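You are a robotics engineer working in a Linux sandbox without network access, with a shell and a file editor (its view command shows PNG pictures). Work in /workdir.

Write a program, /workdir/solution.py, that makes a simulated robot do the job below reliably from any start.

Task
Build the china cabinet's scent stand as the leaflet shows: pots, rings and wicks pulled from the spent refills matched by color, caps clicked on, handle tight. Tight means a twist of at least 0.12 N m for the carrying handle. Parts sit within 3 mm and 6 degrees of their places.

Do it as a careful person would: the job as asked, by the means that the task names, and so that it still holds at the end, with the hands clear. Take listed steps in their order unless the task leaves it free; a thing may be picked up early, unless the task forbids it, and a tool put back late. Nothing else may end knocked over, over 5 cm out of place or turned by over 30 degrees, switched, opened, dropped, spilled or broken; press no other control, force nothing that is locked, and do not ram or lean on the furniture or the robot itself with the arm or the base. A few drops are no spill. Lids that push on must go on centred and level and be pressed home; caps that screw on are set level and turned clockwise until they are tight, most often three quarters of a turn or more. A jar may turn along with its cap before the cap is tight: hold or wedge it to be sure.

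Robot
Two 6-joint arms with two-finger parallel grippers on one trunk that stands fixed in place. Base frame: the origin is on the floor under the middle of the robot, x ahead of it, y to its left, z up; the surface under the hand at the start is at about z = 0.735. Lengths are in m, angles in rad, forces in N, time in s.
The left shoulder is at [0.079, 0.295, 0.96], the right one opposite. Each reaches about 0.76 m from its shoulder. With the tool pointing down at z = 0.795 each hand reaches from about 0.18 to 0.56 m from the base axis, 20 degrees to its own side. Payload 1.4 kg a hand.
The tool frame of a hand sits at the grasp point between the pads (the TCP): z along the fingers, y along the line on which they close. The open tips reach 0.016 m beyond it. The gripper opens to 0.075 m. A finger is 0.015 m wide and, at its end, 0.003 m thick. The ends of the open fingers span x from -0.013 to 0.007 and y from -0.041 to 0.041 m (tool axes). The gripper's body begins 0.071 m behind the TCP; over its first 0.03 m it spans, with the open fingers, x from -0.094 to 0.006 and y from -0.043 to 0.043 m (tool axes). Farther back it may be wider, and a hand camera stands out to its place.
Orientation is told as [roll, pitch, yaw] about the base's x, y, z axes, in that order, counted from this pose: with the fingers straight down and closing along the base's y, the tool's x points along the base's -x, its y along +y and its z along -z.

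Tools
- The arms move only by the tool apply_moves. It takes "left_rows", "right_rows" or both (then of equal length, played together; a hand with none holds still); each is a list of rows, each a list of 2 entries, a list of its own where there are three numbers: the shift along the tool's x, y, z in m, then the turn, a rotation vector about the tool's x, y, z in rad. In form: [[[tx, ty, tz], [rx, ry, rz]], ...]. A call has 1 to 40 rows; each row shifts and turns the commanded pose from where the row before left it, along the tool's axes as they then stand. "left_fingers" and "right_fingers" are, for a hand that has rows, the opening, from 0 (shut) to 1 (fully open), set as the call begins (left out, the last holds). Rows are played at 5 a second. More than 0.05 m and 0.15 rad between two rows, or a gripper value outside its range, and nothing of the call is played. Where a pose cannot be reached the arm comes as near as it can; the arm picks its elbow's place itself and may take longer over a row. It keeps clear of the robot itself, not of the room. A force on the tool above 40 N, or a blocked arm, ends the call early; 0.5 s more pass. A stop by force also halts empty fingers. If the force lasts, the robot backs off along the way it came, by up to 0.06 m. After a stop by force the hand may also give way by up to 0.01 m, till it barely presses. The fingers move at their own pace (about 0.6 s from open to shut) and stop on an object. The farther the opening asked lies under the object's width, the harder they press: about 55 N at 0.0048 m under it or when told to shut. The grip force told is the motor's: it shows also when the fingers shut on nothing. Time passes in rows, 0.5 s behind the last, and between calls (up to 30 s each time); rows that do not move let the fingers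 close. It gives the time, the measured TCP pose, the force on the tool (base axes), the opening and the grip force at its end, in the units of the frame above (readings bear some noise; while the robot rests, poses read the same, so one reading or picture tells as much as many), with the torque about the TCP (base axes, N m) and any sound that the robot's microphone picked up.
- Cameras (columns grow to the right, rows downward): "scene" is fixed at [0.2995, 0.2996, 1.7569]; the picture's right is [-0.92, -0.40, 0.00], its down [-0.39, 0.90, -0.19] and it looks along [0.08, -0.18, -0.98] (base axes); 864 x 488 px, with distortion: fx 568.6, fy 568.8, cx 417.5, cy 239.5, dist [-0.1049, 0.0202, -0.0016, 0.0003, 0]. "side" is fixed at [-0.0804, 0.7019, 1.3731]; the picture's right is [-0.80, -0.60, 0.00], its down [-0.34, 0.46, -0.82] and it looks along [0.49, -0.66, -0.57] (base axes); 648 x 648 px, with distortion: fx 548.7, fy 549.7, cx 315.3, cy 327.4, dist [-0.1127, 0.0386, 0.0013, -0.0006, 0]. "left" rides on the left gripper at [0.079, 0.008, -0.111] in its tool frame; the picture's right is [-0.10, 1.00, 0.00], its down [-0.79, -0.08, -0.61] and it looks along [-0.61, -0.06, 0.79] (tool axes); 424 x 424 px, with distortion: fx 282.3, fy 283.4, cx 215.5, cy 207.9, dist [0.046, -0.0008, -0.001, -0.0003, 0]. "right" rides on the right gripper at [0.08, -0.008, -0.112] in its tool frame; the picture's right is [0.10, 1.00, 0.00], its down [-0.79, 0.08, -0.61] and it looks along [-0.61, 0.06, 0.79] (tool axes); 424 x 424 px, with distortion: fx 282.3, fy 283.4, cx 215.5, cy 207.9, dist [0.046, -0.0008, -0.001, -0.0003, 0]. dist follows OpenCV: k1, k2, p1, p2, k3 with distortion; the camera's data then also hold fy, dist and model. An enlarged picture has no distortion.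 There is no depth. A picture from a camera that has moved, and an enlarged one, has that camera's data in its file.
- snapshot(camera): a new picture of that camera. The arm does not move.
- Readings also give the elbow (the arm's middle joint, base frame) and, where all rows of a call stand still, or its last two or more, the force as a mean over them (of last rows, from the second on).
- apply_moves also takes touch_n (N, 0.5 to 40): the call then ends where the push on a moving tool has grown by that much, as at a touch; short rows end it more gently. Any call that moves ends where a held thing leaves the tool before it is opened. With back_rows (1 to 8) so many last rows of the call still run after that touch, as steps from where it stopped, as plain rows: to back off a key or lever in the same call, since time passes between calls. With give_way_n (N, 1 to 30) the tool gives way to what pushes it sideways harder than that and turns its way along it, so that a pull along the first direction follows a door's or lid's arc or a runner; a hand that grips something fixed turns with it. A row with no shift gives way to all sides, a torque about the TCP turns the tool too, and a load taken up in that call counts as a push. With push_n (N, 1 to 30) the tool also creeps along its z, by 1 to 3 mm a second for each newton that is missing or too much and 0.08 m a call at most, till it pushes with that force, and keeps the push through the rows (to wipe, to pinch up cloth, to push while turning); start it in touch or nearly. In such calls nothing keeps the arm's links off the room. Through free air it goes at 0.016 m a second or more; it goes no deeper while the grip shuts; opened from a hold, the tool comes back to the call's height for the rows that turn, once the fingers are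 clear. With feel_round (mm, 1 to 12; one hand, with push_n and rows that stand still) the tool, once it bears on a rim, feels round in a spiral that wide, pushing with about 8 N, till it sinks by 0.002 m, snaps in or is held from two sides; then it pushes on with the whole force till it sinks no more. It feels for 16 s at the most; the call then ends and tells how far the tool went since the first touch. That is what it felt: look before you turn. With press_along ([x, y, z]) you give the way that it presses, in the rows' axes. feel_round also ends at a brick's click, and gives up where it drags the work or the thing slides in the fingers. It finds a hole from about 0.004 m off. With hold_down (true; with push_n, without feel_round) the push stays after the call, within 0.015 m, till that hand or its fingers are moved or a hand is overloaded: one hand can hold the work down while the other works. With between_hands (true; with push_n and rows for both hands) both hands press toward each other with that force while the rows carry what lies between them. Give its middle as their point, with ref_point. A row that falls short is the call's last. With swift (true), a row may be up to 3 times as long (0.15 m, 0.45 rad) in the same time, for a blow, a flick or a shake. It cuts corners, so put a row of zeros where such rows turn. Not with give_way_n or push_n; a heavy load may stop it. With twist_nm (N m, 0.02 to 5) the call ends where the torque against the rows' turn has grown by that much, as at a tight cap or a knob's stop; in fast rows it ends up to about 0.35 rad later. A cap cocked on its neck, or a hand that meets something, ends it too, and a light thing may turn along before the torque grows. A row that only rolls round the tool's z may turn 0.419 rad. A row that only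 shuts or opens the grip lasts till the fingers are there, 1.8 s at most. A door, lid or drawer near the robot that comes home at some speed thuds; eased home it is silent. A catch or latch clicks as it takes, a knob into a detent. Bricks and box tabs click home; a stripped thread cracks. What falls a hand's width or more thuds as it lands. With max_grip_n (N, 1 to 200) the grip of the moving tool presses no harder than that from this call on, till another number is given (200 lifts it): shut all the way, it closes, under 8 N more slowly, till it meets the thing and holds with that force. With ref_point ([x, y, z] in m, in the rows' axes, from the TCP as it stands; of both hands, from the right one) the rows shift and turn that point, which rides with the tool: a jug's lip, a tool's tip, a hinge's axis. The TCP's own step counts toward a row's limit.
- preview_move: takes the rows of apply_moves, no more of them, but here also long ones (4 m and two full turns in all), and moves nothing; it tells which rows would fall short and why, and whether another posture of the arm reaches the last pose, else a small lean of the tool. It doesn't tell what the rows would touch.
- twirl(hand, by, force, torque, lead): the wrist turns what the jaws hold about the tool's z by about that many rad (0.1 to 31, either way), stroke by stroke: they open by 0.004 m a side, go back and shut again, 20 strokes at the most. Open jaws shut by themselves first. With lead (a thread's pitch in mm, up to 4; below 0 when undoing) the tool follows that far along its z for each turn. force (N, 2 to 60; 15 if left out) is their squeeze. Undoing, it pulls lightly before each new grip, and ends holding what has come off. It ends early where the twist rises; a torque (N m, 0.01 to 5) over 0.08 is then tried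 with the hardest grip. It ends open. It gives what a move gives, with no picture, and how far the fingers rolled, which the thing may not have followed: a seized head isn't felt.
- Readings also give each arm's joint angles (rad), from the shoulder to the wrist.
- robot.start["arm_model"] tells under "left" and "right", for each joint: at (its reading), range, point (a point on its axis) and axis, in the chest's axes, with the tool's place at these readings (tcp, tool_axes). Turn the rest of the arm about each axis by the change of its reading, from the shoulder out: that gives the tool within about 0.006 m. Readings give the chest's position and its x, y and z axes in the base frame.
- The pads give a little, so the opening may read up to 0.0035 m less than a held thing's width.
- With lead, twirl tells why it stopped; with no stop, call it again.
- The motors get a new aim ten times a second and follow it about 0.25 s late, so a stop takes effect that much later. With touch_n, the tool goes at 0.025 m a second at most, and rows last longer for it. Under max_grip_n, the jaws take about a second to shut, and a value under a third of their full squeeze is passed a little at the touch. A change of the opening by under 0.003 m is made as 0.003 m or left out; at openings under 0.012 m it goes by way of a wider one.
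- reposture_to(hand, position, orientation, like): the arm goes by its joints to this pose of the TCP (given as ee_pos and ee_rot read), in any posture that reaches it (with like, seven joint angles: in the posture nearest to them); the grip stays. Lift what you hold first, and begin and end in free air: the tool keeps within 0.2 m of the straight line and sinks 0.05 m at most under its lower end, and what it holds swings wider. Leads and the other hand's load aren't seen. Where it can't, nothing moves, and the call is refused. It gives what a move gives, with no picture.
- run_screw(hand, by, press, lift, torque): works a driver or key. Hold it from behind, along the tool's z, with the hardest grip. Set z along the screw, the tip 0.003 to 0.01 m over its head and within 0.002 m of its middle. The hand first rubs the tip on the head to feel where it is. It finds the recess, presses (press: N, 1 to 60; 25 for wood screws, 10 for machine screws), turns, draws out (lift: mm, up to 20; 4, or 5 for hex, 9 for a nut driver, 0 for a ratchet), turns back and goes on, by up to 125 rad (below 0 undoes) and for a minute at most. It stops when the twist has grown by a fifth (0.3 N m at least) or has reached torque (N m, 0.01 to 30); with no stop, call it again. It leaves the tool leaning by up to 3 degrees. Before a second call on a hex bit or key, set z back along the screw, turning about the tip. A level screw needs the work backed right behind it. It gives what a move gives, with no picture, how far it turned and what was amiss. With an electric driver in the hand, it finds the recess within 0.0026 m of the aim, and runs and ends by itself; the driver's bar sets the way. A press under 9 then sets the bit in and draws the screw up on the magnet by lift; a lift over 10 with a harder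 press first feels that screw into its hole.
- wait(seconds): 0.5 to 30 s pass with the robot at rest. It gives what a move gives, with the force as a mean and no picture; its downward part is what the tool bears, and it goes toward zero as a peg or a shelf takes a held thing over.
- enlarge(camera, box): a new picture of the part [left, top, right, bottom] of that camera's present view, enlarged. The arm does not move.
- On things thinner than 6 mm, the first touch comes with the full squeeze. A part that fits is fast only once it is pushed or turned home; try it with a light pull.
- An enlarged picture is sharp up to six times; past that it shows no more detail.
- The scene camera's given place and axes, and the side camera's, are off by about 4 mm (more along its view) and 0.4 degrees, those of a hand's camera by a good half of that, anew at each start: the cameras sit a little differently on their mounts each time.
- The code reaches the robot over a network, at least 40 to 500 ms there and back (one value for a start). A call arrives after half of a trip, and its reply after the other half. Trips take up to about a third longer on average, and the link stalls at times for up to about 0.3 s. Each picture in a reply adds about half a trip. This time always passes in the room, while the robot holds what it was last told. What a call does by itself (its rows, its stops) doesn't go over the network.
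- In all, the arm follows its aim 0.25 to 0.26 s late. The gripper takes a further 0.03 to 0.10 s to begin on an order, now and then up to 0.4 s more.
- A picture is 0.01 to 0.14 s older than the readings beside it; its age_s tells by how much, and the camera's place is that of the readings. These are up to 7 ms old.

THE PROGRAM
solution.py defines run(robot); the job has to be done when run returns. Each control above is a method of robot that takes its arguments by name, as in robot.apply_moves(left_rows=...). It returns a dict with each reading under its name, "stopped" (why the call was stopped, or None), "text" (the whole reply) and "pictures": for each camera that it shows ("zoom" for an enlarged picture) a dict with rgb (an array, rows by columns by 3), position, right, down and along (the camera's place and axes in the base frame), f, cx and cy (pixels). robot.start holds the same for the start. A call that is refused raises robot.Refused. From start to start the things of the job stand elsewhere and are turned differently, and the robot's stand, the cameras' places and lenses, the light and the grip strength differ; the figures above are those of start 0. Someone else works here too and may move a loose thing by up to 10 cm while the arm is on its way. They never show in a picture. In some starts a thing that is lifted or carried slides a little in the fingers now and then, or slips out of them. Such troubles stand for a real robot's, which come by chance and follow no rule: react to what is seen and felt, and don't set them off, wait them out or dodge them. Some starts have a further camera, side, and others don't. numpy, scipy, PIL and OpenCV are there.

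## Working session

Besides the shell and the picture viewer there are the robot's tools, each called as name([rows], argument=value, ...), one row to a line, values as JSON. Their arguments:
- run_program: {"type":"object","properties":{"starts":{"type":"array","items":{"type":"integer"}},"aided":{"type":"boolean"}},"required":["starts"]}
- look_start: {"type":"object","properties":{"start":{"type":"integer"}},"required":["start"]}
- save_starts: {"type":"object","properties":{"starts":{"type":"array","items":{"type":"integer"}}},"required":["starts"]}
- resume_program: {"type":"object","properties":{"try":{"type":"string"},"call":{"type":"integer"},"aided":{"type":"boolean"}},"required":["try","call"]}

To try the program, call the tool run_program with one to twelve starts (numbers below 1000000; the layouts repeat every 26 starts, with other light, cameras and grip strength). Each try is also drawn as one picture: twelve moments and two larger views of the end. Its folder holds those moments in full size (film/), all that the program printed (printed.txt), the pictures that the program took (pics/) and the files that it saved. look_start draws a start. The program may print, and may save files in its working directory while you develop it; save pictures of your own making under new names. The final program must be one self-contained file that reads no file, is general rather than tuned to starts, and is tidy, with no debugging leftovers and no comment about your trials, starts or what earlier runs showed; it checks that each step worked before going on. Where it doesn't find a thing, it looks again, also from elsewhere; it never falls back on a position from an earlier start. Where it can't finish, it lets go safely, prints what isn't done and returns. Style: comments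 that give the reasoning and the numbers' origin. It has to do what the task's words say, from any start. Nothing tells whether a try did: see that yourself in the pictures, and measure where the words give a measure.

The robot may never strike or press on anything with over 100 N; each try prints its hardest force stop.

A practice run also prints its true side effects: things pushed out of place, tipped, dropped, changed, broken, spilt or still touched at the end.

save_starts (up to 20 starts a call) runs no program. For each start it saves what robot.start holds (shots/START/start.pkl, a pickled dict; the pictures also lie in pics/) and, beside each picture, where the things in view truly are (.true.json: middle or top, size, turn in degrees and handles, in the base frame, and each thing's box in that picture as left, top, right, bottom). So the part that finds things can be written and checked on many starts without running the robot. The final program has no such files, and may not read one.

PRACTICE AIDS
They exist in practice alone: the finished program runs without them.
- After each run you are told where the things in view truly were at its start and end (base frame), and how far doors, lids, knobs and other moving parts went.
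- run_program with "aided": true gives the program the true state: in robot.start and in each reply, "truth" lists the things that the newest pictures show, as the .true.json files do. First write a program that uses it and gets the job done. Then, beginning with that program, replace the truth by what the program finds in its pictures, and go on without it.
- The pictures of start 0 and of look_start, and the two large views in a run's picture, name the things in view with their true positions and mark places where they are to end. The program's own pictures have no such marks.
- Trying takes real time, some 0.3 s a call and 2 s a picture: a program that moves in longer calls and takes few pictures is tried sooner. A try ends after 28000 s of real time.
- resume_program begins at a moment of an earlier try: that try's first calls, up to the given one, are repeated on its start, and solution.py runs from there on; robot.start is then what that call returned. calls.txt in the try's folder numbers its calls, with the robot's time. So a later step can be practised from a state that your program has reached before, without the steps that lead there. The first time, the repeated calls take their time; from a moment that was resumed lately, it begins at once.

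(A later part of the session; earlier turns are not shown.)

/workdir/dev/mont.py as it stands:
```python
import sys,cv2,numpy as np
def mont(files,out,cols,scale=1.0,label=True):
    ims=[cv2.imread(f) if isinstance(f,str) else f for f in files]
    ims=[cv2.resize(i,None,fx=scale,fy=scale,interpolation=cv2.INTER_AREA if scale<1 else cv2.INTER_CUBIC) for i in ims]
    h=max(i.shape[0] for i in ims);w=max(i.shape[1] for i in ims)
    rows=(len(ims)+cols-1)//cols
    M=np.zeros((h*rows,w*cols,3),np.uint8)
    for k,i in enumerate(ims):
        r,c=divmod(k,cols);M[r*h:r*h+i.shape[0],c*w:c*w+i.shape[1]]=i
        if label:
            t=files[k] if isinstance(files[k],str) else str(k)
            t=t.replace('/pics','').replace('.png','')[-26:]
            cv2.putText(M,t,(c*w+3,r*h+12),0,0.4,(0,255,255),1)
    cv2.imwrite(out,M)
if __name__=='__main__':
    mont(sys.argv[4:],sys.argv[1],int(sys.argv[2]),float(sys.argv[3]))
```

```bash
cd /workdir; sed -n 1,330p src/g_job.py
```

```text
# -------------------------------------------------------------------- the job

# Heights of a part's foot: the wick's over the refill's and the pot's, the cap's on the pot's
# shoulder, and the handle's over the plate before it is turned.
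WICK_IN_REFILL, WICK_IN_POT, CAP_ON_POT, HANDLE_ON_STUD = 0.005, 0.008, 0.0513, 0.007
SIDE_GRIP = Pose(UP * 0.018, hand_down(np.pi, np.pi / 2))  # the helping hand on a refill's body
ORDER = ("yellow", "purple", "red", "green")  # the far rings first, so that no hand reaches over a part
TIGHT = 0.12  # N m, as the task asks
HANDLE_OPENING = 0.046  # 9 mm a side round the knob, to go back for the next stroke
THREAD = 4  # turns of 1 mm each, as the stud shows them
# The lean that suits each part's seat best, and the most it may have. At 10 degrees the push on
# a cap passes through the wrist's soft joint instead of bending it. Beyond 33 the handle's
# foot is out of the hand camera's view.
SEAT_LEANS = {POT: (17, 52), REFILL: (23, 52), WICK: (23, 52), BOTTLE: (20, 52), CAP: (10, 33), HANDLE: (20, 33)}

SETBACKS = Trouble, ValueError, cv2.error  # the last two come of a picture with too little in it to work on


class Job:
    """The steps of the work. Each raises Trouble where its check fails."""

    def __init__(self, robot):
        self.arms = Arm(robot, "left"), Arm(robot, "right")
        self.arms[0].other, self.arms[1].other = self.arms[::-1]
        self.room = Room()
        self.eyes = Eyes(robot, self.room, self.arms)
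        self.stale = True  # whether things may have moved since the last survey
        self.trying = None  # the tool's pose for the grasp or the seat that is under way
        self.seat = None  # where the part goes that is being put on the stand
        note('job', self)

    # ---- getting about

    def travel(self, arm, target, opening=None):
        goal = arm.joints_for(target) if isinstance(target, Pose) else target
        if goal is None:
            raise Trouble(f"out of the {arm.name} arm's reach")
        if opening is not None and abs(opening - arm.width) > 0.004:
            arm.grip(opening)
        way = Space(self.room, arm).route(arm.q, goal, arm.width, arm.load)
        if way is None:
            raise Trouble(f"no clear way for the {arm.name} arm")
        arm.follow(way, 0.75 if arm.thing else 1)

    def park(self, arm):
        """Out of the way; what the hand holds stays as upright as it is."""
        if not arm.parked:
            pitch = np.clip(arm.q[1:4].sum() - arm.rest[1:3].sum(), Q_LOW[3], Q_HIGH[3])
            self.travel(arm, np.r_[arm.rest[:3], pitch, arm.q[4:]] if arm.thing else arm.rest)

    def viewpoint(self, arm, target, yaw, lean, back, height):
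        """Takes the open hand over a point, as near to it as the arm reaches."""
        self.park(arm.other)
        out = np.arctan2(*(target - arm.base)[[1, 0]])
        R = turn(heading(out + np.pi / 2) * -lean) @ hand_down(out + yaw)
        places = [Pose(target - heading(out) * (back + more) + UP * height, R) for more in np.arange(0, 0.4, 0.02)]
        self.travel(arm, next((p for p in places if arm.joints_for(p, 0.03) is not None), places[0]), FULL_OPENING)

    def calibrate(self, arm):
        """Six looks at the bare stand, with the wrist turned differently each time."""
        stand, views, found = self.room.stand, [], 0
        for yaw, lean, back in ((0, 0.15, 0.06), (0.9, 0, 0.09), (1.5, 0.1, 0.1), (0, 0.55, 0.12), (-0.9, 0, 0.09),
                                (-1.5, 0.1, 0.1)):
            self.viewpoint(arm, stand.p, yaw, lean, back, 0.17)
            views.append(arm.look())
            if len(views) in (1, 3):
                arm.find_fingers(views)
            found += arm.locate(views[-1], stand_edges, stand, start=lambda v, p: ring_shift(v, stand, p)) is not None
        note('cal', arm, found, views)
        if found < 4:
            raise Trouble(f"the {arm.name} hand's camera does not find the stand")
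        arm.grey = self.eyes.mat_grey(views[0])

    def survey(self):
        """Finds all loose things anew, with the arms out of the scene camera's view."""
        room = self.room
        for arm in self.arms:
            if room.leaflet:
                self.park(arm)
            elif not arm.parked:  # the hands start well above everything and go up and out from there
                arm.follow(np.linspace(arm.q, arm.rest, 30))
        top = self.eyes.overview()
        if room.leaflet:
            self.eyes.check_stand(top)
        else:
            self.eyes.find_fixtures(top)
        room.missing += [t for t in room.loose if not t.perched]
        room.loose = [t for t in room.loose if t.perched]
        self.eyes.find_parts(top)
        if room.missing:
            self.eyes.find_parts(self.eyes.overview(), on_stand=any(t.pose for t in room.missing))
        self.stale = False
        note('survey', self)

    def seek(self, solid, colour=None):
        """The loose things of a kind; if the scene camera shows none, the hands go looking."""
        def found():
            return [t for t in self.room.loose if t.solid is solid and colour in (None, t.colour)]

        for arm, y in product(self.arms, (0.05, 0.3)):
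            if not found() and not arm.thing:
                self.viewpoint(arm, self.room.mat([0, arm.side * y, 0]), 0, -0.3, 0.05, 0.25)
                self.eyes.find_parts(from_above(arm.look()))
        if not found():
            raise Trouble(f"the {Thing(solid, None, colour)} is nowhere to be seen")
        return found()

    # ---- taking and setting down

    def fetch(self, things, seat, errand, under=()):
        """Takes the handiest of these things, for its seat or for a move toward it."""
        best, most = np.array(SEAT_LEANS[things[0].solid]) * DEG
        leans = [(4 * (lean - best) ** 2, lean) for lean in LEANS if abs(lean) <= most]
        for thing in sorted(things, key=lambda t: min(norm(t.middle - arm.base) for arm in self.arms) - t.upright):
            move = Planner(self.room, self.arms, thing, under).first_move(seat, leans)
            if move:
                way, tool = move
                note('plan', self, thing, way, tool)
                if way.rest:
                    errand = partial(self.set_down, rest=way.rest)
                return self.pick(way.arm, thing, tool, errand)
        for thing in things:
            stroke = not thing.upright and Planner(self.room, self.arms, thing).raking()
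            if stroke:
                return self.rake(thing, *stroke)
        raise Trouble(f"the {things[0]} is out of reach")

    def rake(self, thing, arm, tool, stroke):
        """Lays the fingers on a thing with a newton or two and draws it toward the robot."""
        expected, self.stale = thing.middle, True
        self.park(arm.other)
        self.travel(arm, tool + (UP * 0.025 + stroke), RAKE_OPENING)
        with suppress(Trouble):  # the fingers may hide too much of it
            self.eyes.inspect(arm, thing)
        tool = tool + flat(thing.middle - expected)
        note('rake', arm.name, thing, expected, thing.middle, tool.z)
        arm.go(tool + UP * 0.025, 0.01)
        arm.go(tool + UP * -0.008, 0.006)
        arm.shift(stroke, 0.006)
        arm.shift(UP * 0.035)

    def pick(self, arm, thing, tool, errand):
        """Takes a thing from the table, unless a close look calls for another plan."""
        expected, self.trying = copy.copy(thing), tool
        perched, thing.perched = thing.perched, False
        least, most, opening = jaws_for(thing.solid, thing.pose.inv() @ tool)
        self.park(arm.other)
        self.travel(arm, tool.back(STAND_OFF), opening)
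        self.eyes.inspect(arm, thing)
        self.eyes.check_colour(thing)
        was, now = (pose(UP * grip_figures(thing.solid, expected.upright)[0]) for pose in (expected.pose, thing.pose))
        # The grasp follows the thing; a lying one in its whole turn, or at need in its heading only.
        axes = expected.pose.z, thing.pose.z
        turns = [EYE] if thing.upright else [swing(*axes), swing(*map(flat, axes))]
        options = []
        for (cost, R), spin, less in product(enumerate(turns), span(8 * DEG, 4 * DEG), (0, 0.003)):
            option = tool.moved(np.r_[now - was, turn_of(turn(UP * spin) @ R)], was).back(less)
            tips = option(whole_hand(FINGER_CORNERS, [ZERO], opening))
            rise = max((self.room.ground(tips, 0.005) + 0.0025 - tips[:, 2]).max(), 0)
            options.append((0.3 * cost + 10 * abs(spin) + 500 * less + 100 * rise, option + UP * rise))
        _, tool = plan_pick(Space(self.room, arm, [thing]), options, opening)
        if tool is None or thing.colour != expected.colour or angle_between(thing.pose.z, expected.pose.z) > 45 * DEG:
            note('replan', thing, tool is None)
            self.room.shunned.append(self.trying)
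            return
        self.close_in(arm, tool)
        if thing.solid is WICK and not thing.upright:  # it is so thin that the tips have to bear on the ground
            arm.shift(UP * -0.010, 0.004)
        self.stale = True
        self.clasp(arm, thing, errand, least, most)
        self.room.loose.remove(thing)
        thing.away = True
        arm.shift(UP * (ENTRY[thing.solid][1] if perched else LIFT), 0.012)

    @staticmethod
    def close_in(arm, tool):
        arm.go(tool.back(0.025))
        arm.go(tool, 0.01)
        arm.settle(tool, 1.0 * MM, tries=3)

    @staticmethod
    def clasp(arm, thing, errand, least, most):
        """Shuts the fingers and checks their opening, which the pads' give puts up to 3.5 mm off."""
        held = arm.pose.inv() @ thing.pose
        arm.grip(0)
        note('clasp', None, arm, thing, held)
        if not least - 0.004 < arm.width < most + 0.004:
            raise Trouble(f"the fingers shut to {arm.width / MM:.1f} mm on the {thing}")
        if arm.width < least + 0.002:  # the pads have brought its axis midway between them
            at = held.inv().p[2] * UP
            R = swing(held.z, held.z * [1, 0, 1]) @ held.R
            held = Pose(held(at) * [1, 0, 1] - R @ at, R)
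        arm.thing, arm.held, arm.errand, arm.setbacks = thing, held, errand, 0

    def let_go(self, arm, more=0.013):
        arm.thing, self.stale = None, True
        arm.grip(arm.width + more)
        arm.shift(-STAND_OFF * arm.pose.z, 0.015)

    def set_down(self, arm, rest):
        """Carries the tool to `rest` and there sets the held thing on the ground."""
        thing = arm.thing
        self.park(arm.other)
        self.travel(arm, rest + UP * 0.03)
        if (rest @ arm.held).z[2] > 0.9:
            self.eyes.in_hand(arm)
            level = rest.moved(np.r_[ZERO, turn_of(swing((rest @ arm.held).z, UP))], rest.p)
            if plan_place(Space(self.room, arm), [(0, level + UP * 0.002)], *arm.load)[1]:
                rest = level
        skin = (rest @ arm.held)(thing.solid.skin)
        rest = rest + UP * (self.room.ground(skin) - skin[:, 2]).max()
        arm.go(rest + UP * 0.008, 0.01)
        arm.go(rest + UP * -0.003, 0.004)
        thing.pose = rest @ arm.held + flat(arm.pose.p - rest.p)
        self.room.loose.append(thing)
        self.let_go(arm)
        note('down', self, arm, thing)

    def put_aside(self, arm):
        """Sets the held thing down on any free spot: standing, or else the way it hangs."""
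        thing, planner = arm.thing, Planner(self.room, self.arms, arm.thing)
        hanging = Pose(R=(arm.pose @ arm.held).R)
        hanging = hanging + -(flat(hanging.z) * thing.solid.height / 2 + UP * hanging(thing.solid.skin)[:, 2].min())
        level = lying(thing.solid, ZERO, 0, thing.solid.height / 2)
        level = [level.spun(spin) for spin in SPINS if abs((level.spun(spin) @ arm.held.inv()).R[2, 1]) < 0.12]
        for poses in ([Pose()] * (thing.solid is not WICK), level, [hanging]):
            def there(spot):
                options = [option for pose in poses for option in round_axis(Pose(spot), pose @ arm.held.inv())]
                return plan_place(planner.spaces[arm], options, *arm.load)

            _, rest = cheapest(planner.spots(arm), there, 2)
            if rest:
                return self.set_down(arm, rest)
        raise Trouble(f"no room to set the {thing} down")

    # ---- putting a part on the stand

    def insert(self, arm, seat, under=(), spins=SPINS, slants=(0,)):
        """Lowers the held part on to its seat. Where it stops on the rim instead, it is lifted and
        tried a little nearer or farther, the direction that one camera judges worst."""
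        entry, hover = ENTRY[arm.thing.solid]
        self.park(arm.other)
        options = [(12 * abs(slant), tool.moved(np.r_[ZERO, slant * tool.R[:, 1]], seat(UP * 0.85 * entry)))
                   for _, tool in round_axis(seat, arm.held.inv(), spins) for slant in slants]
        _, tool = plan_place(Space(self.room, arm, under), options, *arm.load, hover)
        if tool is None:
            raise Trouble(f"held like this, the {arm.thing} can't be brought to its place")
        self.seat, self.trying, seat = seat, tool, tool @ arm.held
        self.travel(arm, tool + hover * seat.z)
        self.eyes.sight_stand(arm)
        for offset in np.array([0, 0, 2, -2, 4, -4]) * MM:
            if not self.eyes.in_hand(arm):
                raise Trouble(f"the {arm.thing} has shifted in the fingers")
            aim = seat + offset * unit(flat(tool.R[:, 0]))
            above = aim.back(-entry - 0.005) @ arm.held.inv()
            arm.go(above, 0.01)
            self.eyes.sight_stand(arm)
            arm.settle(above, point=arm.held.p)
            note('above', self, arm, aim)
            height = self.lower(arm, aim, entry - np.array([0, 4, 8, 13]) * MM)
            note('lowered', self, arm, aim, height)
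            if height < entry - 4 * MM:
                return aim
            arm.shift(UP * 0.02, 0.01)
        raise Trouble(f"the {arm.thing} does not go in")

    @staticmethod
    def lower(arm, seat, heights):
        """Lowers the held part's foot step by step down the seat's axis; tells how high it stays."""
        def foot():
            return seat.inv()(arm.pose(arm.held.p))

        level = foot()[2]
        for height in heights:
            arm.shift(seat.R @ (UP * (height - level) - 0.5 * flat(foot())), 0.006)
            level = height
        return foot()[2]

    def leave(self, arm, seat):
        arm.thing.pose = seat
        self.room.built.append(arm.thing)
        self.let_go(arm)

    def check_seated(self, arm, thing):
        """Looks from outside whether a part that was let go sits home."""
        seat = thing.pose
        self.eyes.sight_stand(arm)
        self.room.built.remove(thing)
        self.room.loose.append(thing)
        thing.perched = True
        self.eyes.inspect(arm, thing, 3 * DEG)
        note('left', self, arm, thing, seat)
        # A pot on its ring's rim is 7 mm too high; the camera tells heights to 2 or 3 mm.
        if norm((thing.middle - seat(UP * thing.solid.height / 2)) * [1, 1, 0.8]) > 0.004:
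            raise Trouble(f"the {thing} does not sit home")
        thing.pose, thing.perched = seat, False
        self.room.loose.remove(thing)
        self.room.built.append(thing)

    def seat_pot(self, arm):
        pot, seat = arm.thing, self.room.ring(arm.thing.colour)
        self.insert(arm, seat)
        self.leave(arm, seat)
        self.check_seated(arm, pot)

    def insert_wick(self, arm):
        wick, pot = arm.thing, self.room.placed(POT, arm.thing.colour)
        seat = pot.pose + UP * WICK_IN_POT
        # The mouth leaves it 4 mm each way, so at need it goes in on a slant and drops the rest of the way.
        aim = self.insert(arm, seat, [pot], slants=span(12 * DEG, 6 * DEG))
        self.lower(arm, aim, np.array([28, 16, 6][:1 if angle_between(aim.z, UP) > 3 * DEG else 3]) * MM)
        self.leave(arm, seat)
        self.check_seated(arm, wick)

    def cap_pot(self, arm):
        colour = next(c for c in ORDER if not self.room.placed(CAP, c))
        under = [self.room.placed(solid, colour) for solid in (POT, WICK)]
        seat, arm.heard = under[0].pose + UP * CAP_ON_POT, ""
        self.insert(arm, seat, under)
        if not self.press(arm):
            raise Trouble("the cap does not click")
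        arm.thing.colour = colour
        self.leave(arm, seat)

    @staticmethod
    def press(arm):
        """Presses the held cap down, harder each time, until it is heard to snap on. The robot stops at 40 N."""
        rest = arm.aim
```

```bash
cd /workdir; sed -n 330,660p src/g_job.py
```

```text
        rest = arm.aim
        for force in np.arange(8, 37, 4.0):
            if "snap" in arm.heard:
                break
            try:
                arm.play(arm.line(arm.straining(rest, -UP * force, arm.held.p), 0.008))
            except Trouble:  # the arm gives no more
                break
            finally:
                note('press', None, arm, force)
        arm.play(arm.line(rest, 0.012))
        return "snap" in arm.heard

    # ---- the wicks: one hand lifts the refill by its wick, the other holds the bottle against the pull

    def plan_meeting(self, arm, held):
        """Where the helper holds the bottle's body, level from the far side, while the other hand
        has it from above. That is low over the bare mat and away from the table's edge, so that
        a bottle that falls can be stood up again. Leaning it a little spares both wrists."""
        room, facing = self.room, held.inv().R[:, 1]
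        spaces = {a: Space(room, a, other=False) for a in self.arms}
        places = lattice(span(0.09, 0.03) - 0.03, span(0.24, 0.03), np.arange(0.1, 0.23, 0.025))
        clear = cdist(room.mat(places)[:, :2], spaces[arm].cloud[:, :2]).min(1)
        costs = 15 * np.maximum(-0.03 - places[:, 0], 0) + 15 * np.maximum(0.06 - clear, 0) + 5 * places[:, 2]

        def surcharge(option):
            place, yaw, tilt = option
            bottle = Pose(place, turn(UP * -arm.side * yaw * DEG) @ turn([0, -tilt * DEG, 0]))
            mine = bottle.spun(np.pi / 2 - np.arctan2(facing[1], facing[0])) @ held.inv()
            theirs = bottle @ SIDE_GRIP
            stations = [(arm, mine + 0.085 * bottle.z, 0.04, None), (arm.other, theirs.back(STAND_OFF), 0.065, None),
                        (arm, mine, 0.04, (REFILL, held)), (arm.other, theirs, 0.065, None)]
            postures = list(takewhile(lambda q: q is not None, (s[0].joints_for(s[1], 0.05) for s in stations)))
            if len(postures) < len(stations):
                return NOTHING
            gap = min(spaces[s[0]].gap(q, *s[1:]) for q, s in zip(postures, stations))
            return sum(map(awkwardness, postures)) / 2 + narrowness(gap - 0.015), (mine, theirs)

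        options = [(cost + (tilt * DEG) ** 2, (place, yaw, tilt)) for cost, place in zip(costs, room.mat(places))
                   for yaw in (70, 90, 110) for tilt in (0, 15, 30)]
        _, meeting = cheapest(options, surcharge)
        if meeting is None:
            raise Trouble("the hands have no room to meet")
        return meeting

    def pull_wick(self, arm):
        """Hands the bottle to the helper and draws the wick out: 56 mm of it are inside, so 85 mm clear the neck."""
        refill, helper = arm.thing, arm.other
        self.park(helper)
        if not self.eyes.in_hand(arm):
            self.check_bottle(arm)
        mine, theirs = self.plan_meeting(arm, arm.held)
        side_grip = (mine @ arm.held).inv() @ theirs
        self.travel(arm, mine)
        self.eyes.in_hand(arm)
        refill.pose = expected = arm.pose @ arm.held
        self.travel(helper, (expected @ side_grip).back(STAND_OFF), 0.068)
        self.eyes.inspect(helper, refill, 2 * DEG)
        refill.pose = expected + (refill.pose(side_grip.p) - expected(side_grip.p))
        self.close_in(helper, refill.pose @ side_grip)
        errand = partial(self.take_back, meeting=helper.q, grip=arm.held.inv())
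        self.clasp(helper, refill, errand, BODY_GRIP[1], BODY_GRIP[1])
        start, arm.heard = arm.pose.p, ""
        try:
            arm.shift(0.085 * refill.pose.z, 0.006)
        finally:
            note('pull', self, arm)
            if "pop" in arm.heard or not (arm.lost or helper.lost or norm(arm.pose.p - start) < 0.06):
                self.part(arm)

    def part(self, arm):
        """From here on the refill is two things, of which this hand has the wick."""
        refill = arm.thing
        refill.solid = BOTTLE
        arm.thing, arm.errand, arm.setbacks = Thing(WICK, refill.pose, refill.colour), self.insert_wick, 0
        arm.held = arm.held @ Pose(UP * WICK_IN_REFILL)

    def check_bottle(self, arm):
        """A refill that doesn't show in the hand may be down to its bare wick."""
        refill, held, setbacks = arm.thing, arm.held, arm.setbacks
        self.part(arm)
        if self.eyes.in_hand(arm):
            self.room.missing.append(refill)
            raise Trouble(f"the {refill} has fallen off its wick")
        refill.solid = REFILL
        arm.thing, arm.held, arm.errand, arm.setbacks = refill, held, self.pull_wick, setbacks
        raise Trouble(f"the {refill} has shifted in the fingers")

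    def take_back(self, helper, meeting, grip):
        """The helper's level hold can't set the bottle down, so the other hand takes it by its top."""
        bottle, arm = helper.thing, helper.other
        grip, width = Pose(UP * GRIPS[bottle.solid][0], grip.R), GRIPS[bottle.solid][1]
        there = helper.true_at(meeting) @ helper.held @ grip
        self.travel(arm, there.back(STAND_OFF) + UP * 0.02, jaws_for(bottle.solid, grip).opening)
        self.travel(helper, meeting)
        self.eyes.in_hand(helper)
        bottle.pose = expected = helper.pose @ helper.held
        arm.go((expected @ grip).back(STAND_OFF))
        self.eyes.inspect(arm, bottle, 4 * DEG)
        self.close_in(arm, bottle.pose @ grip)
        self.clasp(arm, bottle, self.put_back if bottle.solid is BOTTLE else self.pull_wick, width, width)
        self.let_go(helper, 0.025)

    def put_back(self, arm):
        """Stands a refill where and how it stood, or as nearly so as there is room for."""
        self.park(arm.other)
        options = [(min(20 * spin ** 2, 20) + 100 * norm(shift), (arm.thing.home + shift).spun(spin) @ arm.held.inv())
                   for spin in span(np.pi, 8 * DEG) for shift in [ZERO, *(0.025 * spokes(6))]]
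        _, rest = plan_place(Space(self.room, arm), options, *arm.load)
        if rest is None:
            return self.put_aside(arm)
        refill = arm.thing
        self.set_down(arm, rest)
        refill.away = False

    # ---- the handle

    def plan_stroke(self, arm, held, seat):
        """The longest clockwise turn that the arm can give the handle, as spins from first to last."""
        space, spins = Space(self.room, arm, [self.room.placed(HANDLE)], other=False), np.arange(360, -360, -6) * DEG
        tools = [seat.spun(spin) @ held.inv() for spin in spins[:60]]
        postures = [arm.joints_for(tool, 0.08) for tool in tools]
        free = [q is not None and space.gap(q, tool, HANDLE_OPENING) > 0.004 for q, tool in zip(postures, tools)] * 2
        runs = [(next((n for n in range(36) if not free[i + n]), 36), i) for i in range(60)]
        length, first = max(runs)
        return spins[first:first + length]

    def start_handle(self, arm):
        """Sets the handle on the stud. From then on it is never lifted: the stand would come along."""
        seat = self.room.stand + UP * HANDLE_ON_STUD
        spins = self.plan_stroke(arm, arm.held, seat)
        if len(spins) < 8:
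            raise Trouble("no room to turn the handle")
        self.insert(arm, seat, spins=spins[:4])
        arm.thing.pose = seat
        self.room.built.append(arm.thing)
        arm.thing = None
        self.screw(arm, arm.held.inv(), spins)

    def resume_handle(self):
        """Takes hold of the handle where it stands on the stud."""
        seat = self.room.placed(HANDLE).pose
        grips = [grip_pose(HANDLE, lean) for lean in LEANS[1:7]]
        plans = [(self.plan_stroke(arm, grip.inv(), seat), arm, grip) for arm in self.arms for grip in grips]
        spins, arm, grip = max(plans, key=lambda plan: min(len(plan[0]), 25) + 5 * plan[2].z[2] ** 2)
        if len(spins) < 8:
            raise Trouble("no room to turn the handle")
        tool = seat.spun(spins[len(spins) // 2]) @ grip
        self.park(arm.other)
        self.travel(arm, tool.back(STAND_OFF), HANDLE_OPENING)
        self.eyes.sight_stand(arm)
        self.close_in(arm, tool)
        arm.grip(0)
        if arm.width < 0.002:  # it has fallen off
            handle, self.room.turns = self.room.placed(HANDLE), 0.0
            self.room.built.remove(handle)
            self.room.missing.append(handle)
        self.regrip_handle(arm)
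        self.screw(arm, grip, spins)

    @staticmethod
    def regrip_handle(arm):
        arm.grip(0)
        if abs(arm.width - GRIPS[HANDLE][1]) > 0.004:
            raise Trouble("the fingers miss the handle")

    def screw(self, arm, grip, spins):
        """Turns the handle stroke by stroke, until it twice stops a twist well over the one asked for."""
        room, seat, stops = self.room, self.room.placed(HANDLE).pose, 0

        def spin_now():
            R = seat.R.T @ (arm.pose @ grip.inv()).R
            return spins.mean() + (np.arctan2(R[1, 0], R[0, 0]) - spins.mean() + np.pi) % (2 * np.pi) - np.pi

        def reading(spin):
            q = arm.joints_for(seat.spun(spin) @ grip, -0.1)
            if q is None:
                raise Trouble("the handle is out of reach")
            return forward(arm.base, q)[0]

        def aims(last, step, rise):
            first = spin_now()
            return [reading(spin) + offset + UP * (rise - min(room.turns, THREAD) * MM)
                    for spin in np.linspace(first, last, int(abs(first - last) / step) + 2)[1:]]

        offset = arm.aim.p - reading(spin_now()).p  # with the few newtons down that keep the thread engaged
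        last_turn = room.turns + 7
        while room.turns < last_turn:
            first = spin_now()
            try:
                # Slowly toward the end, as the arm runs on for a quarter of a second after a stop.
                step = 0.125 if room.turns < THREAD - 1 else 0.06
                arm.play(aims(spins[-1], step, 0), twist_nm=TIGHT * (1.6 + 0.4 * stops))
                stops = 0
            except Trouble as stop:
                if "torque" not in str(stop):
                    raise
                stops = 1 if first - spin_now() > 0.6 else stops + 1
            room.turns += (first - spin_now()) / (2 * np.pi)
            note('stroke', self, arm, room.turns * 2 * np.pi, stops)
            if stops == 2 and room.turns < THREAD - 1:
                raise Trouble("the handle jams")
            if stops == 2:
                room.tight = True
                return self.let_go(arm)
            arm.grip(HANDLE_OPENING)
            arm.play(aims(spins[0], 0.135, 0.004))
            self.regrip_handle(arm)
        raise Trouble("the handle does not come tight")

    # ---- the order of work

    def undone(self):
        """The steps that are still open, in the leaflet's order, and last the bottles that have fallen or strayed."""
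        room = self.room
        steps = [(solid, colour) for solid in (POT, WICK, CAP) for colour in ORDER]
        bottles = [t for t in room.loose + room.missing if t.solid is BOTTLE]
        strays = [(BOTTLE, t.colour) for t in bottles if t.away or not t.upright]
        return [step for step in steps if not room.placed(*step)] + [(HANDLE, None)] * (not room.tight) + strays

    def busy(self):
        """The arms that hold something; a wick goes first, as its hand has to take the bottle back."""
        return sorted((arm for arm in self.arms if arm.thing), key=lambda arm: arm.thing.solid is not WICK)

    def advance(self):
        """Does the next piece of work; False when there is none."""
        room = self.room
        for arm in self.busy():
            arm.errand(arm)
            return True
        if self.stale:
            self.survey()
        for arm in self.arms:
            if arm.grey is None:
                self.calibrate(arm)
        if not self.undone():
            return False
        solid, colour = self.undone()[0]
        pot, wick = room.placed(POT, colour), room.placed(WICK, colour)
        if solid is BOTTLE:
            self.fetch(self.seek(BOTTLE, colour), self.seek(BOTTLE, colour)[0].home, self.put_back)
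        elif solid is POT:
            self.fetch(self.seek(POT, colour), room.ring(colour), self.seat_pot)
        elif solid is WICK and any(t.solid is WICK and t.colour == colour for t in room.loose + room.missing):
            self.fetch(self.seek(WICK, colour), pot.pose + UP * WICK_IN_POT, self.insert_wick, [pot])
        elif solid is WICK:
            self.fetch(self.seek(REFILL, colour), pot.pose, self.pull_wick, [pot])
        elif solid is CAP:
            self.fetch(self.seek(CAP), pot.pose + UP * CAP_ON_POT, self.cap_pot, [pot, wick])
        elif room.placed(HANDLE):
            self.resume_handle()
        else:
            self.fetch(self.seek(HANDLE), room.stand + UP * HANDLE_ON_STUD, self.start_handle)
        return True

    def recover(self):
        """Gets the hands clear after a setback and looks what has moved. What is still held gets
        one more chance in that grip; then it is set down, to be taken anew."""
        self.stale = True
        self.room.shunned += [self.trying] if self.trying else []
        self.arms[0].call("wait", seconds=0.5)
        for arm in self.arms:
            thing, lost = arm.thing, arm.lost
            if lost or thing and thing is arm.other.thing and not arm.other.lost and arm.width > arm.other.width:
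                arm.thing = None
            if lost and arm.other.thing is not thing:
                thing.pose = arm.pose @ arm.held
                over_seat = self.seat is not None and norm(flat(thing.pose.p - self.seat.p)) < 0.006
                thing.perched = over_seat and thing.solid is not HANDLE
                if thing.perched:  # it has fallen straight on to its seat, if it is anywhere on the stand
                    thing.pose = self.seat
                (self.room.loose if thing.perched else self.room.missing).append(thing)
        for arm in sorted(self.arms, key=lambda arm: arm.thing is not None):
            if not arm.parked:
                self.withdraw(arm)
        for arm in self.busy()[:1]:
            arm.setbacks += 1
            if arm.setbacks > (3 if arm.thing.solid in (WICK, BOTTLE) else 1):  # these two are awkward to take anew
                arm.errand = self.put_back if arm.thing.solid is REFILL and arm.setbacks == 2 else self.put_aside
        self.survey()

    @staticmethod
    def withdraw(arm):
        """An empty hand opens and backs out; a full one goes straight up."""
        steps = [0.02 * UP] * 3
        if not arm.thing:
            arm.grip(min(arm.width + 0.015, FULL_OPENING) if arm.width > 0.002 else 0.04)
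            steps = [-0.05 * arm.pose.z, 0.05 * UP]
        for step in steps:
            if arm.joints_for(arm.pose + step, 0.02) is not None:
                arm.shift(step)

    def give_up(self):
        """Sets down what the hands still hold and gets them clear."""
        for arm in self.arms:
            for errand in (self.put_back, self.put_aside):
                with suppress(*SETBACKS):
                    if arm.thing and (arm.thing.solid in (REFILL, BOTTLE) or errand == self.put_aside):
                        errand(arm)
            with suppress(*SETBACKS):
                self.park(arm)


def run(robot):
    job, fewest, tries = Job(robot), np.inf, 0
    while tries < 32:  # a step takes two to eight pieces of work if all goes well
        tries += 1
        try:
            if not job.advance():
                print("The scent stand is built.")
                return
        except SETBACKS as trouble:
            print(f"Setback: {trouble}.")
            tries += 1
            try:
                job.recover()
            except SETBACKS as trouble:
                print(f"Setback: {trouble}.")
        if len(job.undone()) < fewest:
            fewest, tries, job.room.shunned = len(job.undone()), 0, []
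    job.give_up()
    print("Not done:", ", ".join(str(Thing(solid, None, colour)) for solid, colour in job.undone()))
```

```bash
cd /workdir; sed -n 1000,1150p solution.py; cat dev/rc.py; cat dev/cl.py; cat dev/b.sh; cat dev/lg.py
```

```text
        tool = self.pose
        hand = whole_hand(*(np.vstack([c.skin for c in part]) for part in (FINGER, HOUSING)), self.width)
        links = (link_points(self.base, self.q)[:, None] + LINK_RADIUS * BEVELS).reshape(-1, 3)
        return np.vstack([tool(hand), links] + ([(tool @ self.held)(self.thing.solid.skin)] if self.thing else []))

    def look(self, points=None):
        """A picture of the hand's camera, enlarged round the points if there are any."""
        pose = self.pose @ self.camera
        box = None if points is None else self.wide.placed(pose).box_round(points)
        return picture(self.robot, self.name, box, pose)

    def hides(self, view, points, margin=MM):
        """Which points this hand hides in a view."""
        to_tool = self.pose.inv()
        eye, points = to_tool(view.pose.p), to_tool(points)
        hidden = [c.hides(eye, points, margin) for c in HOUSING[:2]]
        for side in (-1, 1):
            mirror, pad = np.array([1, side, 1]), np.array([0, self.width / 2, 0])
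            hidden += [c.hides(eye * mirror - pad, points * mirror - pad, margin) for c in FINGER]
        return np.any(hidden, 0)

    def find_fingers(self, views):
        """Corrects the camera's place on the hand. In the mean of several pictures the room
        blurs away and the open fingers stay sharp."""
        mean = self.wide.placed(self.mount)
        mean.smooth = np.mean([v.smooth for v in views], 0)
        fit = Fit(mean, finger_edges, Pose(), spreads(6 * MM, 0.23 * DEG), (12, 8, 5, 3, 2))
        if fit.share > 0.6:
            self.mount = self.mount + -fit.twist[:3]

    def locate(self, view, model, pose, shown=None, start=None):
        """Finds the hand from a picture of a model whose pose is known, learns from that,
        and returns the view with its camera put right (None if the model wasn't seen)."""
        tool, joints = self.modelled, jacobian(self.base, self.q)
        J = np.hstack([joints, joints[:, 1:5] * self.loads(self.q), np.eye(6)[:, :3], np.vstack([0 * EYE, tool.R])])
        view = view.placed(tool @ self.camera)
        prior = J @ self.covariance @ J.T + UNEXPLAINED
        attempt = partial(Fit, view, model, pose, prior, pivot=tool.p, shown=shown, start=start and start(view, tool.p))
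        fit = attempt((6, 4, 3, 2))
        if fit.share < 0.55 or start:
            fit = max(fit, attempt((12, 8, 5, 3, 2, 2)), key=lambda fit: fit.share)
        if fit.hits < 30 or fit.share < 0.35:
            return None
        # The model seeming to move one way is the hand having moved the other way. A Kalman step learns from it.
        true = pose @ fit.pose.inv() @ tool
        gain = self.covariance @ J.T @ np.linalg.inv(prior)
        self.errors = self.errors + gain @ true.since(tool)
        self.covariance = self.covariance - gain @ (prior - fit.covariance) @ gain.T
        camera = true @ tool.inv() @ view.pose
        self.local = (camera @ self.camera.inv()).since(self.modelled)
        return view.placed(camera)

    # ---- moves

    def play(self, aims, opening=None, **options):
        """Plays commanded poses as rows, as far as the joints go."""
        aims = [forward(self.base, np.clip(inverse(self.base, aim), Q_LOW - 0.05, Q_HIGH + 0.05))[0] for aim in aims]
        if opening is not None:
            options[self.name + "_fingers"] = float(np.clip(opening / FULL_OPENING, 0, 1))
        for first in range(0, len(aims), 40):
            poses = [self.aim] + aims[first:first + 40]
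            steps = [a.inv() @ b for a, b in zip(poses, poses[1:])]
            rows = [[step.p.tolist(), turn_of(step.R).tolist()] for step in steps]
            reply = self.call("apply_moves", **{self.name + "_rows": rows}, **options)
            self.aim = poses[-1]
            if reply["stopped"] or "out of reach" in reply["text"]:
                self.aim = self.read
                raise Trouble(f"the {self.name} arm stopped: {reply['stopped'] or 'out of reach'}")
            for arm in (self, self.other):
                if arm.lost:
                    raise Trouble(f"the {arm.thing} has slipped from the {arm.name} hand")

    def line(self, aim, step=0.02):
        """Commanded poses from the present one straight to `aim`, eased at both ends."""
        twist = aim.since(self.aim)
        n = int(np.ceil(max(norm(twist[:3]) / step, norm(twist[3:]) / min(8 * step, 0.09), 1e-6)))
        shares = (1 - np.cos(np.pi * np.arange(1, n + 1) / n)) / 2
        return [self.aim.moved(twist * s, self.aim.p) for s in shares]

    def follow(self, way, pace=1.0):
        """Runs along joint angles at up to 0.2 m/s and 0.65 rad/s."""
        poses = [forward(self.base, q)[0] for q in way]
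        steps = np.array([b.since(a) for a, b in zip(poses, poses[1:])])
        rows = np.r_[0, np.cumsum(np.maximum(norm(steps[:, :3]) / 0.04, norm(steps[:, 3:]) / 0.13) / pace + 1e-9)]
        n = int(rows[-1]) + 4
        speeds = np.minimum(np.minimum(np.arange(n) + 1, n - np.arange(n)), 4.0)
        at = np.cumsum(speeds) / speeds.sum() * rows[-1]
        way = np.stack([np.interp(at, rows, column) for column in np.transpose(way)], 1)
        # The command stands a little off the readings; that offset fades along the way.
        offset = self.aim.since(poses[0])
        aims = [forward(self.base, q)[0] for q in way]
        self.play([aim.moved(offset * (1 - (i + 1) / n), aim.p) for i, aim in enumerate(aims)])
        self.local = np.zeros(6)

    def go(self, target, step=0.02):
        """Moves the command by as much as the hand is away from the target."""
        self.play(self.line(self.aim.moved(target.since(self.pose), self.aim.p), step))

    def shift(self, vector, step=0.02):
        self.play(self.line(self.aim + vector, step))

    def settle(self, target, within=0.6 * MM, point=ZERO, tries=6):
        """In free air: nudges the command until a point of the tool is at its target.
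        Friction leaves about 1 mm after each move, so this may take a few."""
        for _ in range(tries):
            now = self.pose
            miss, twist = target(point) - now(point), target.since(now)[3:]
            if norm(miss * [1, 1, 0.4]) < within and norm(twist) < 0.8 * DEG:
                break
            self.play(self.line(self.aim.moved(np.r_[0.75 * miss, 0.7 * twist], self.aim(point)), 0.004))

    def grip(self, opening):
        self.play([self.aim], opening)

    def straining(self, rest, force, point):
        """The command under which the soft joints, kept at `rest`, push a point of the tool
        with just this force. Merely aiming deeper would also push sideways and twist."""
        torques = jacobian(self.base, self.q).T @ np.r_[force, cross(self.read.R @ point, force)]
        strained = forward(self.base, self.q + torques / STIFFNESS)[0]
        return rest.moved(strained.since(forward(self.base, self.q)[0]), rest.p)


# ---------------------------------------------------------------------- sight

AREA = np.array([[0.17, -0.55], [0.97, 0.65]])  # the part of the table that is searched
REACH = 0.76  # of an arm from its shoulder, as given
YAWS = np.arange(0, 360, 15) * DEG
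ON_GROUND = spreads([0.01, 0.01, 1e-5], [1e-5, 1e-5, 0.1])
# The height on a part's axis of what catches the eye (mouth, collar, knob, colour), standing and lying.
EYE_CATCHERS = {POT: (0.06, 0.025), REFILL: (0.061, 0.066), BOTTLE: (0.061, 0.055), HANDLE: (0.12, 0.114),
                CAP: (0.035, 0.021), WICK: (0.08, 0.068)}
LIKELY = 0.58  # parts rate 0.65 to 0.95 from above, other things up to 0.6
Match = namedtuple("Match", "score pose look spot")


def from_above(view, closer=()):
    """A view redrawn at 1 mm a pixel as if its camera looked straight down; the enlarged
    pictures in `closer` add detail. Each has its own exposure, which is evened out."""
    eye, size = view.pose.p, np.round((AREA[1] - AREA[0]) / MM).astype(int)
    grid = lattice(*(AREA[1, i] - np.arange(size[i]) * MM for i in (0, 1)), [MAT_Z]).reshape(*size, 3)
    coarse, seen = view.sample(view.pixel(grid), view.rgb), view.inside(grid, 1)
    rgb = np.where(seen[..., None], coarse, np.median(view.rgb, (0, 1)).astype(np.uint8))
    for tile in closer:
        within = tile.inside(grid, 1) & seen
        fine = tile.sample(tile.pixel(grid), tile.rgb)[within]
        rgb[within] = np.clip(fine * (coarse[within].mean(0) / fine.mean(0)), 0, 255)
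    cy, cx = (AREA[1] - eye[:2]) / MM
    f = (eye[2] - MAT_Z) / MM
    return View(dict(rgb=rgb, position=eye, right=-EYE[1], down=-EYE[0], along=-UP, f=f, cx=cx, cy=cy))


# rc.py run name [n...] : replays the logged close looks with the present code
exec(open('/workdir/dev/lg.py').read())
import time
KIND={'pot':'pot','refill':'wick','empty refill':'refill','wick':'wick','cap':'cap','handle':'handle'}
OUT=[]
def note(tag,*a): OUT[:]=a
ims=[]
run,name=sys.argv[1:3];ns=[int(x) for x in sys.argv[3:]]
for l in load(run,'close'):
    if not l['name'].endswith(name) or ns and l['n'] not in ns: continue
    eyes,arm,thing,pose,pivot,turns,shifts,spread=state(l);v=lview(l);arm.look=lambda *a:v
    if os.environ.get('HELD') and int(os.environ['HELD'])!=l['held']: continue
    t0=time.time();ok=True
    if l['held']: ok=eyes.in_hand(arm)
    else:
        if thing.solid is CAP and not thing.upright and os.environ.get('FIXYAW'): pass
        try: eyes.inspect(arm,thing,*([np.sqrt(spread[3,3])] if thing.upright and thing.solid is not CAP else []))
        except Trouble: ok=False
    score,fits,fit=OUT[-3:];P=fit.pose
    c=P(UP*(0.045 if thing.solid is REFILL else thing.solid.height/2));T=[t for t in l['truth'] or [] if KIND[thing.solid.name] in t['name']]
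    t=min(T,key=lambda t:norm(t['centre']-c)) if T else dict(centre=c,tilt=-1,yaw=0)
    far=[f.share for f in fits if norm(f.pose.p-P.p)>2.5*MM or angle_between(f.pose.z,P.z)>6*DEG]
    print(l['n'],'H' if l['held'] else ' ','ok' if ok else 'NO',f"{time.time()-t0:.1f}s sc {score:.2f} sh {fit.share:.2f}/{fit.count} other {max(far,default=0):.2f} old {l['share']:.2f} mv",(fit.twist[:3]*1e3).round(1),'e-t',((c-t['centre'])*1e3).round(1),f"tilt {np.arccos(np.clip(P.z[2],-1,1))/DEG:.1f}/{t['tilt']} yaw {np.arctan2(pose.z[1],pose.z[0])/DEG:.0f}>{np.arctan2(P.z[1],P.z[0])/DEG:.0f}/{t['yaw']}",flush=True)
    ims.append(label(draw(v,medges(thing.solid.close_edges,P,v),rad=.9),f"{l['n']} {fit.share:.2f}"))
pickle.dump(ims,open('/tmp/ims.pkl','wb'))
mont(ims[:12],'/workdir/pics/m1.png',4,.85,False)
# cl.py run cols scale n1 n2 ... : close looks with the fit drawn
exec(open('/workdir/dev/lg.py').read())
run,cols,scale=sys.argv[1:4];ns=[int(x) for x in sys.argv[4:]]
ims=[]
for l in load(run,'close','stand'):
    if l['n'] in ns:
        v=lview(l)
        if l['tag']=='close':
            st=state(l);im=draw(v,medges(st[2].solid.close_edges,Pose(*l['fit']),v)) if not os.environ.get('RAW') else v.rgb[...,::-1].copy()
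        else:
            eyes,arm=state(l);E=medges(eyes.stand_model,eyes.room.stand,v);ok=eyes.unhidden(arm)(v,E)
            im=draw(v,E[ok],im=draw(v,E[~ok],col=(0,0,255),rad=.6))
        ims.append(label(im,f"{l['n']} {l.get('name','')}"))
mont(ims,'/workdir/pics/m1.png',int(cols),float(scale),False)
#!/bin/bash
# experiment build: library + helpers + given experiment files
cd /workdir; cat src/[a-g]_*.py dev/xb.py $(for f in "$@"; do echo dev/$f; done) > solution.py; python3 -m py_compile solution.py
"""Reading the logs of whole jobs."""
import sys,glob,pickle,io,types,os
sys.path.insert(0,'/workdir/dev')
exec(''.join(open(f).read() for f in sorted(glob.glob('/workdir/src/[a-g]_*.py'))))
from mont import mont
np.set_printoptions(precision=4,suppress=True,linewidth=200)
SOLIDS=dict(POT=POT,BOTTLE=BOTTLE,REFILL=REFILL,WICK=WICK,CAP=CAP,HANDLE=HANDLE,STUD=STUD)
def mkobj(n,d):
    c=globals()[n];o=c.__new__(c);o.__dict__.update(d);return o
class Un(pickle.Unpickler):
    def persistent_load(s,k): return SOLIDS.get(k)
    def find_class(s,m,n):
        if n in globals() and not m.startswith(('numpy','builtins','copyreg','collections','scipy')): return globals()[n]
        return super().find_class(m,n)
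def state(l): return Un(io.BytesIO(l['state'])).load()
def rgb_of(l): return l['rgb'] if 'rgb' in l else cv2.imdecode(np.frombuffer(l['img'],np.uint8),1)
def lview(l):
    R=l['R'];return View(dict(rgb=rgb_of(l),right=R[:,0],down=R[:,1],along=R[:,2],position=l['p'],f=l['f'][0],fy=l['f'][1],cx=l['c'][0],cy=l['c'][1],dist=l['dist']))
def load(run,*tags):
    d=sorted(glob.glob(f'/workdir/runs/{run}*'))[0]
    return [l for l in pickle.load(open(d+'/log.pkl','rb')) if not tags or l['tag'] in tags]
def draw(view,points,scale=1,im=None,col=(0,255,255),rad=1):
    if im is None: im=cv2.resize(view.rgb[...,::-1],None,fx=scale,fy=scale,interpolation=cv2.INTER_CUBIC)
    if len(points):
        for u in view.pixel(np.array(points)):
            if np.abs(u).max()<5000: cv2.circle(im,tuple(int(x) for x in ((u+.5)*scale-.5)*8),int(rad*8),col,-1,cv2.LINE_AA,3)
    return im
def medges(model,pose,view): return posed_edges(model(pose.inv()(view.pose.p)),pose)[:,:3]
def label(im,t,y=26): cv2.putText(im,t,(4,y),0,.5,(0,0,0),3);cv2.putText(im,t,(4,y),0,.5,(0,255,255),1);return im
def note(*a): pass
def snap(*a): pass
```

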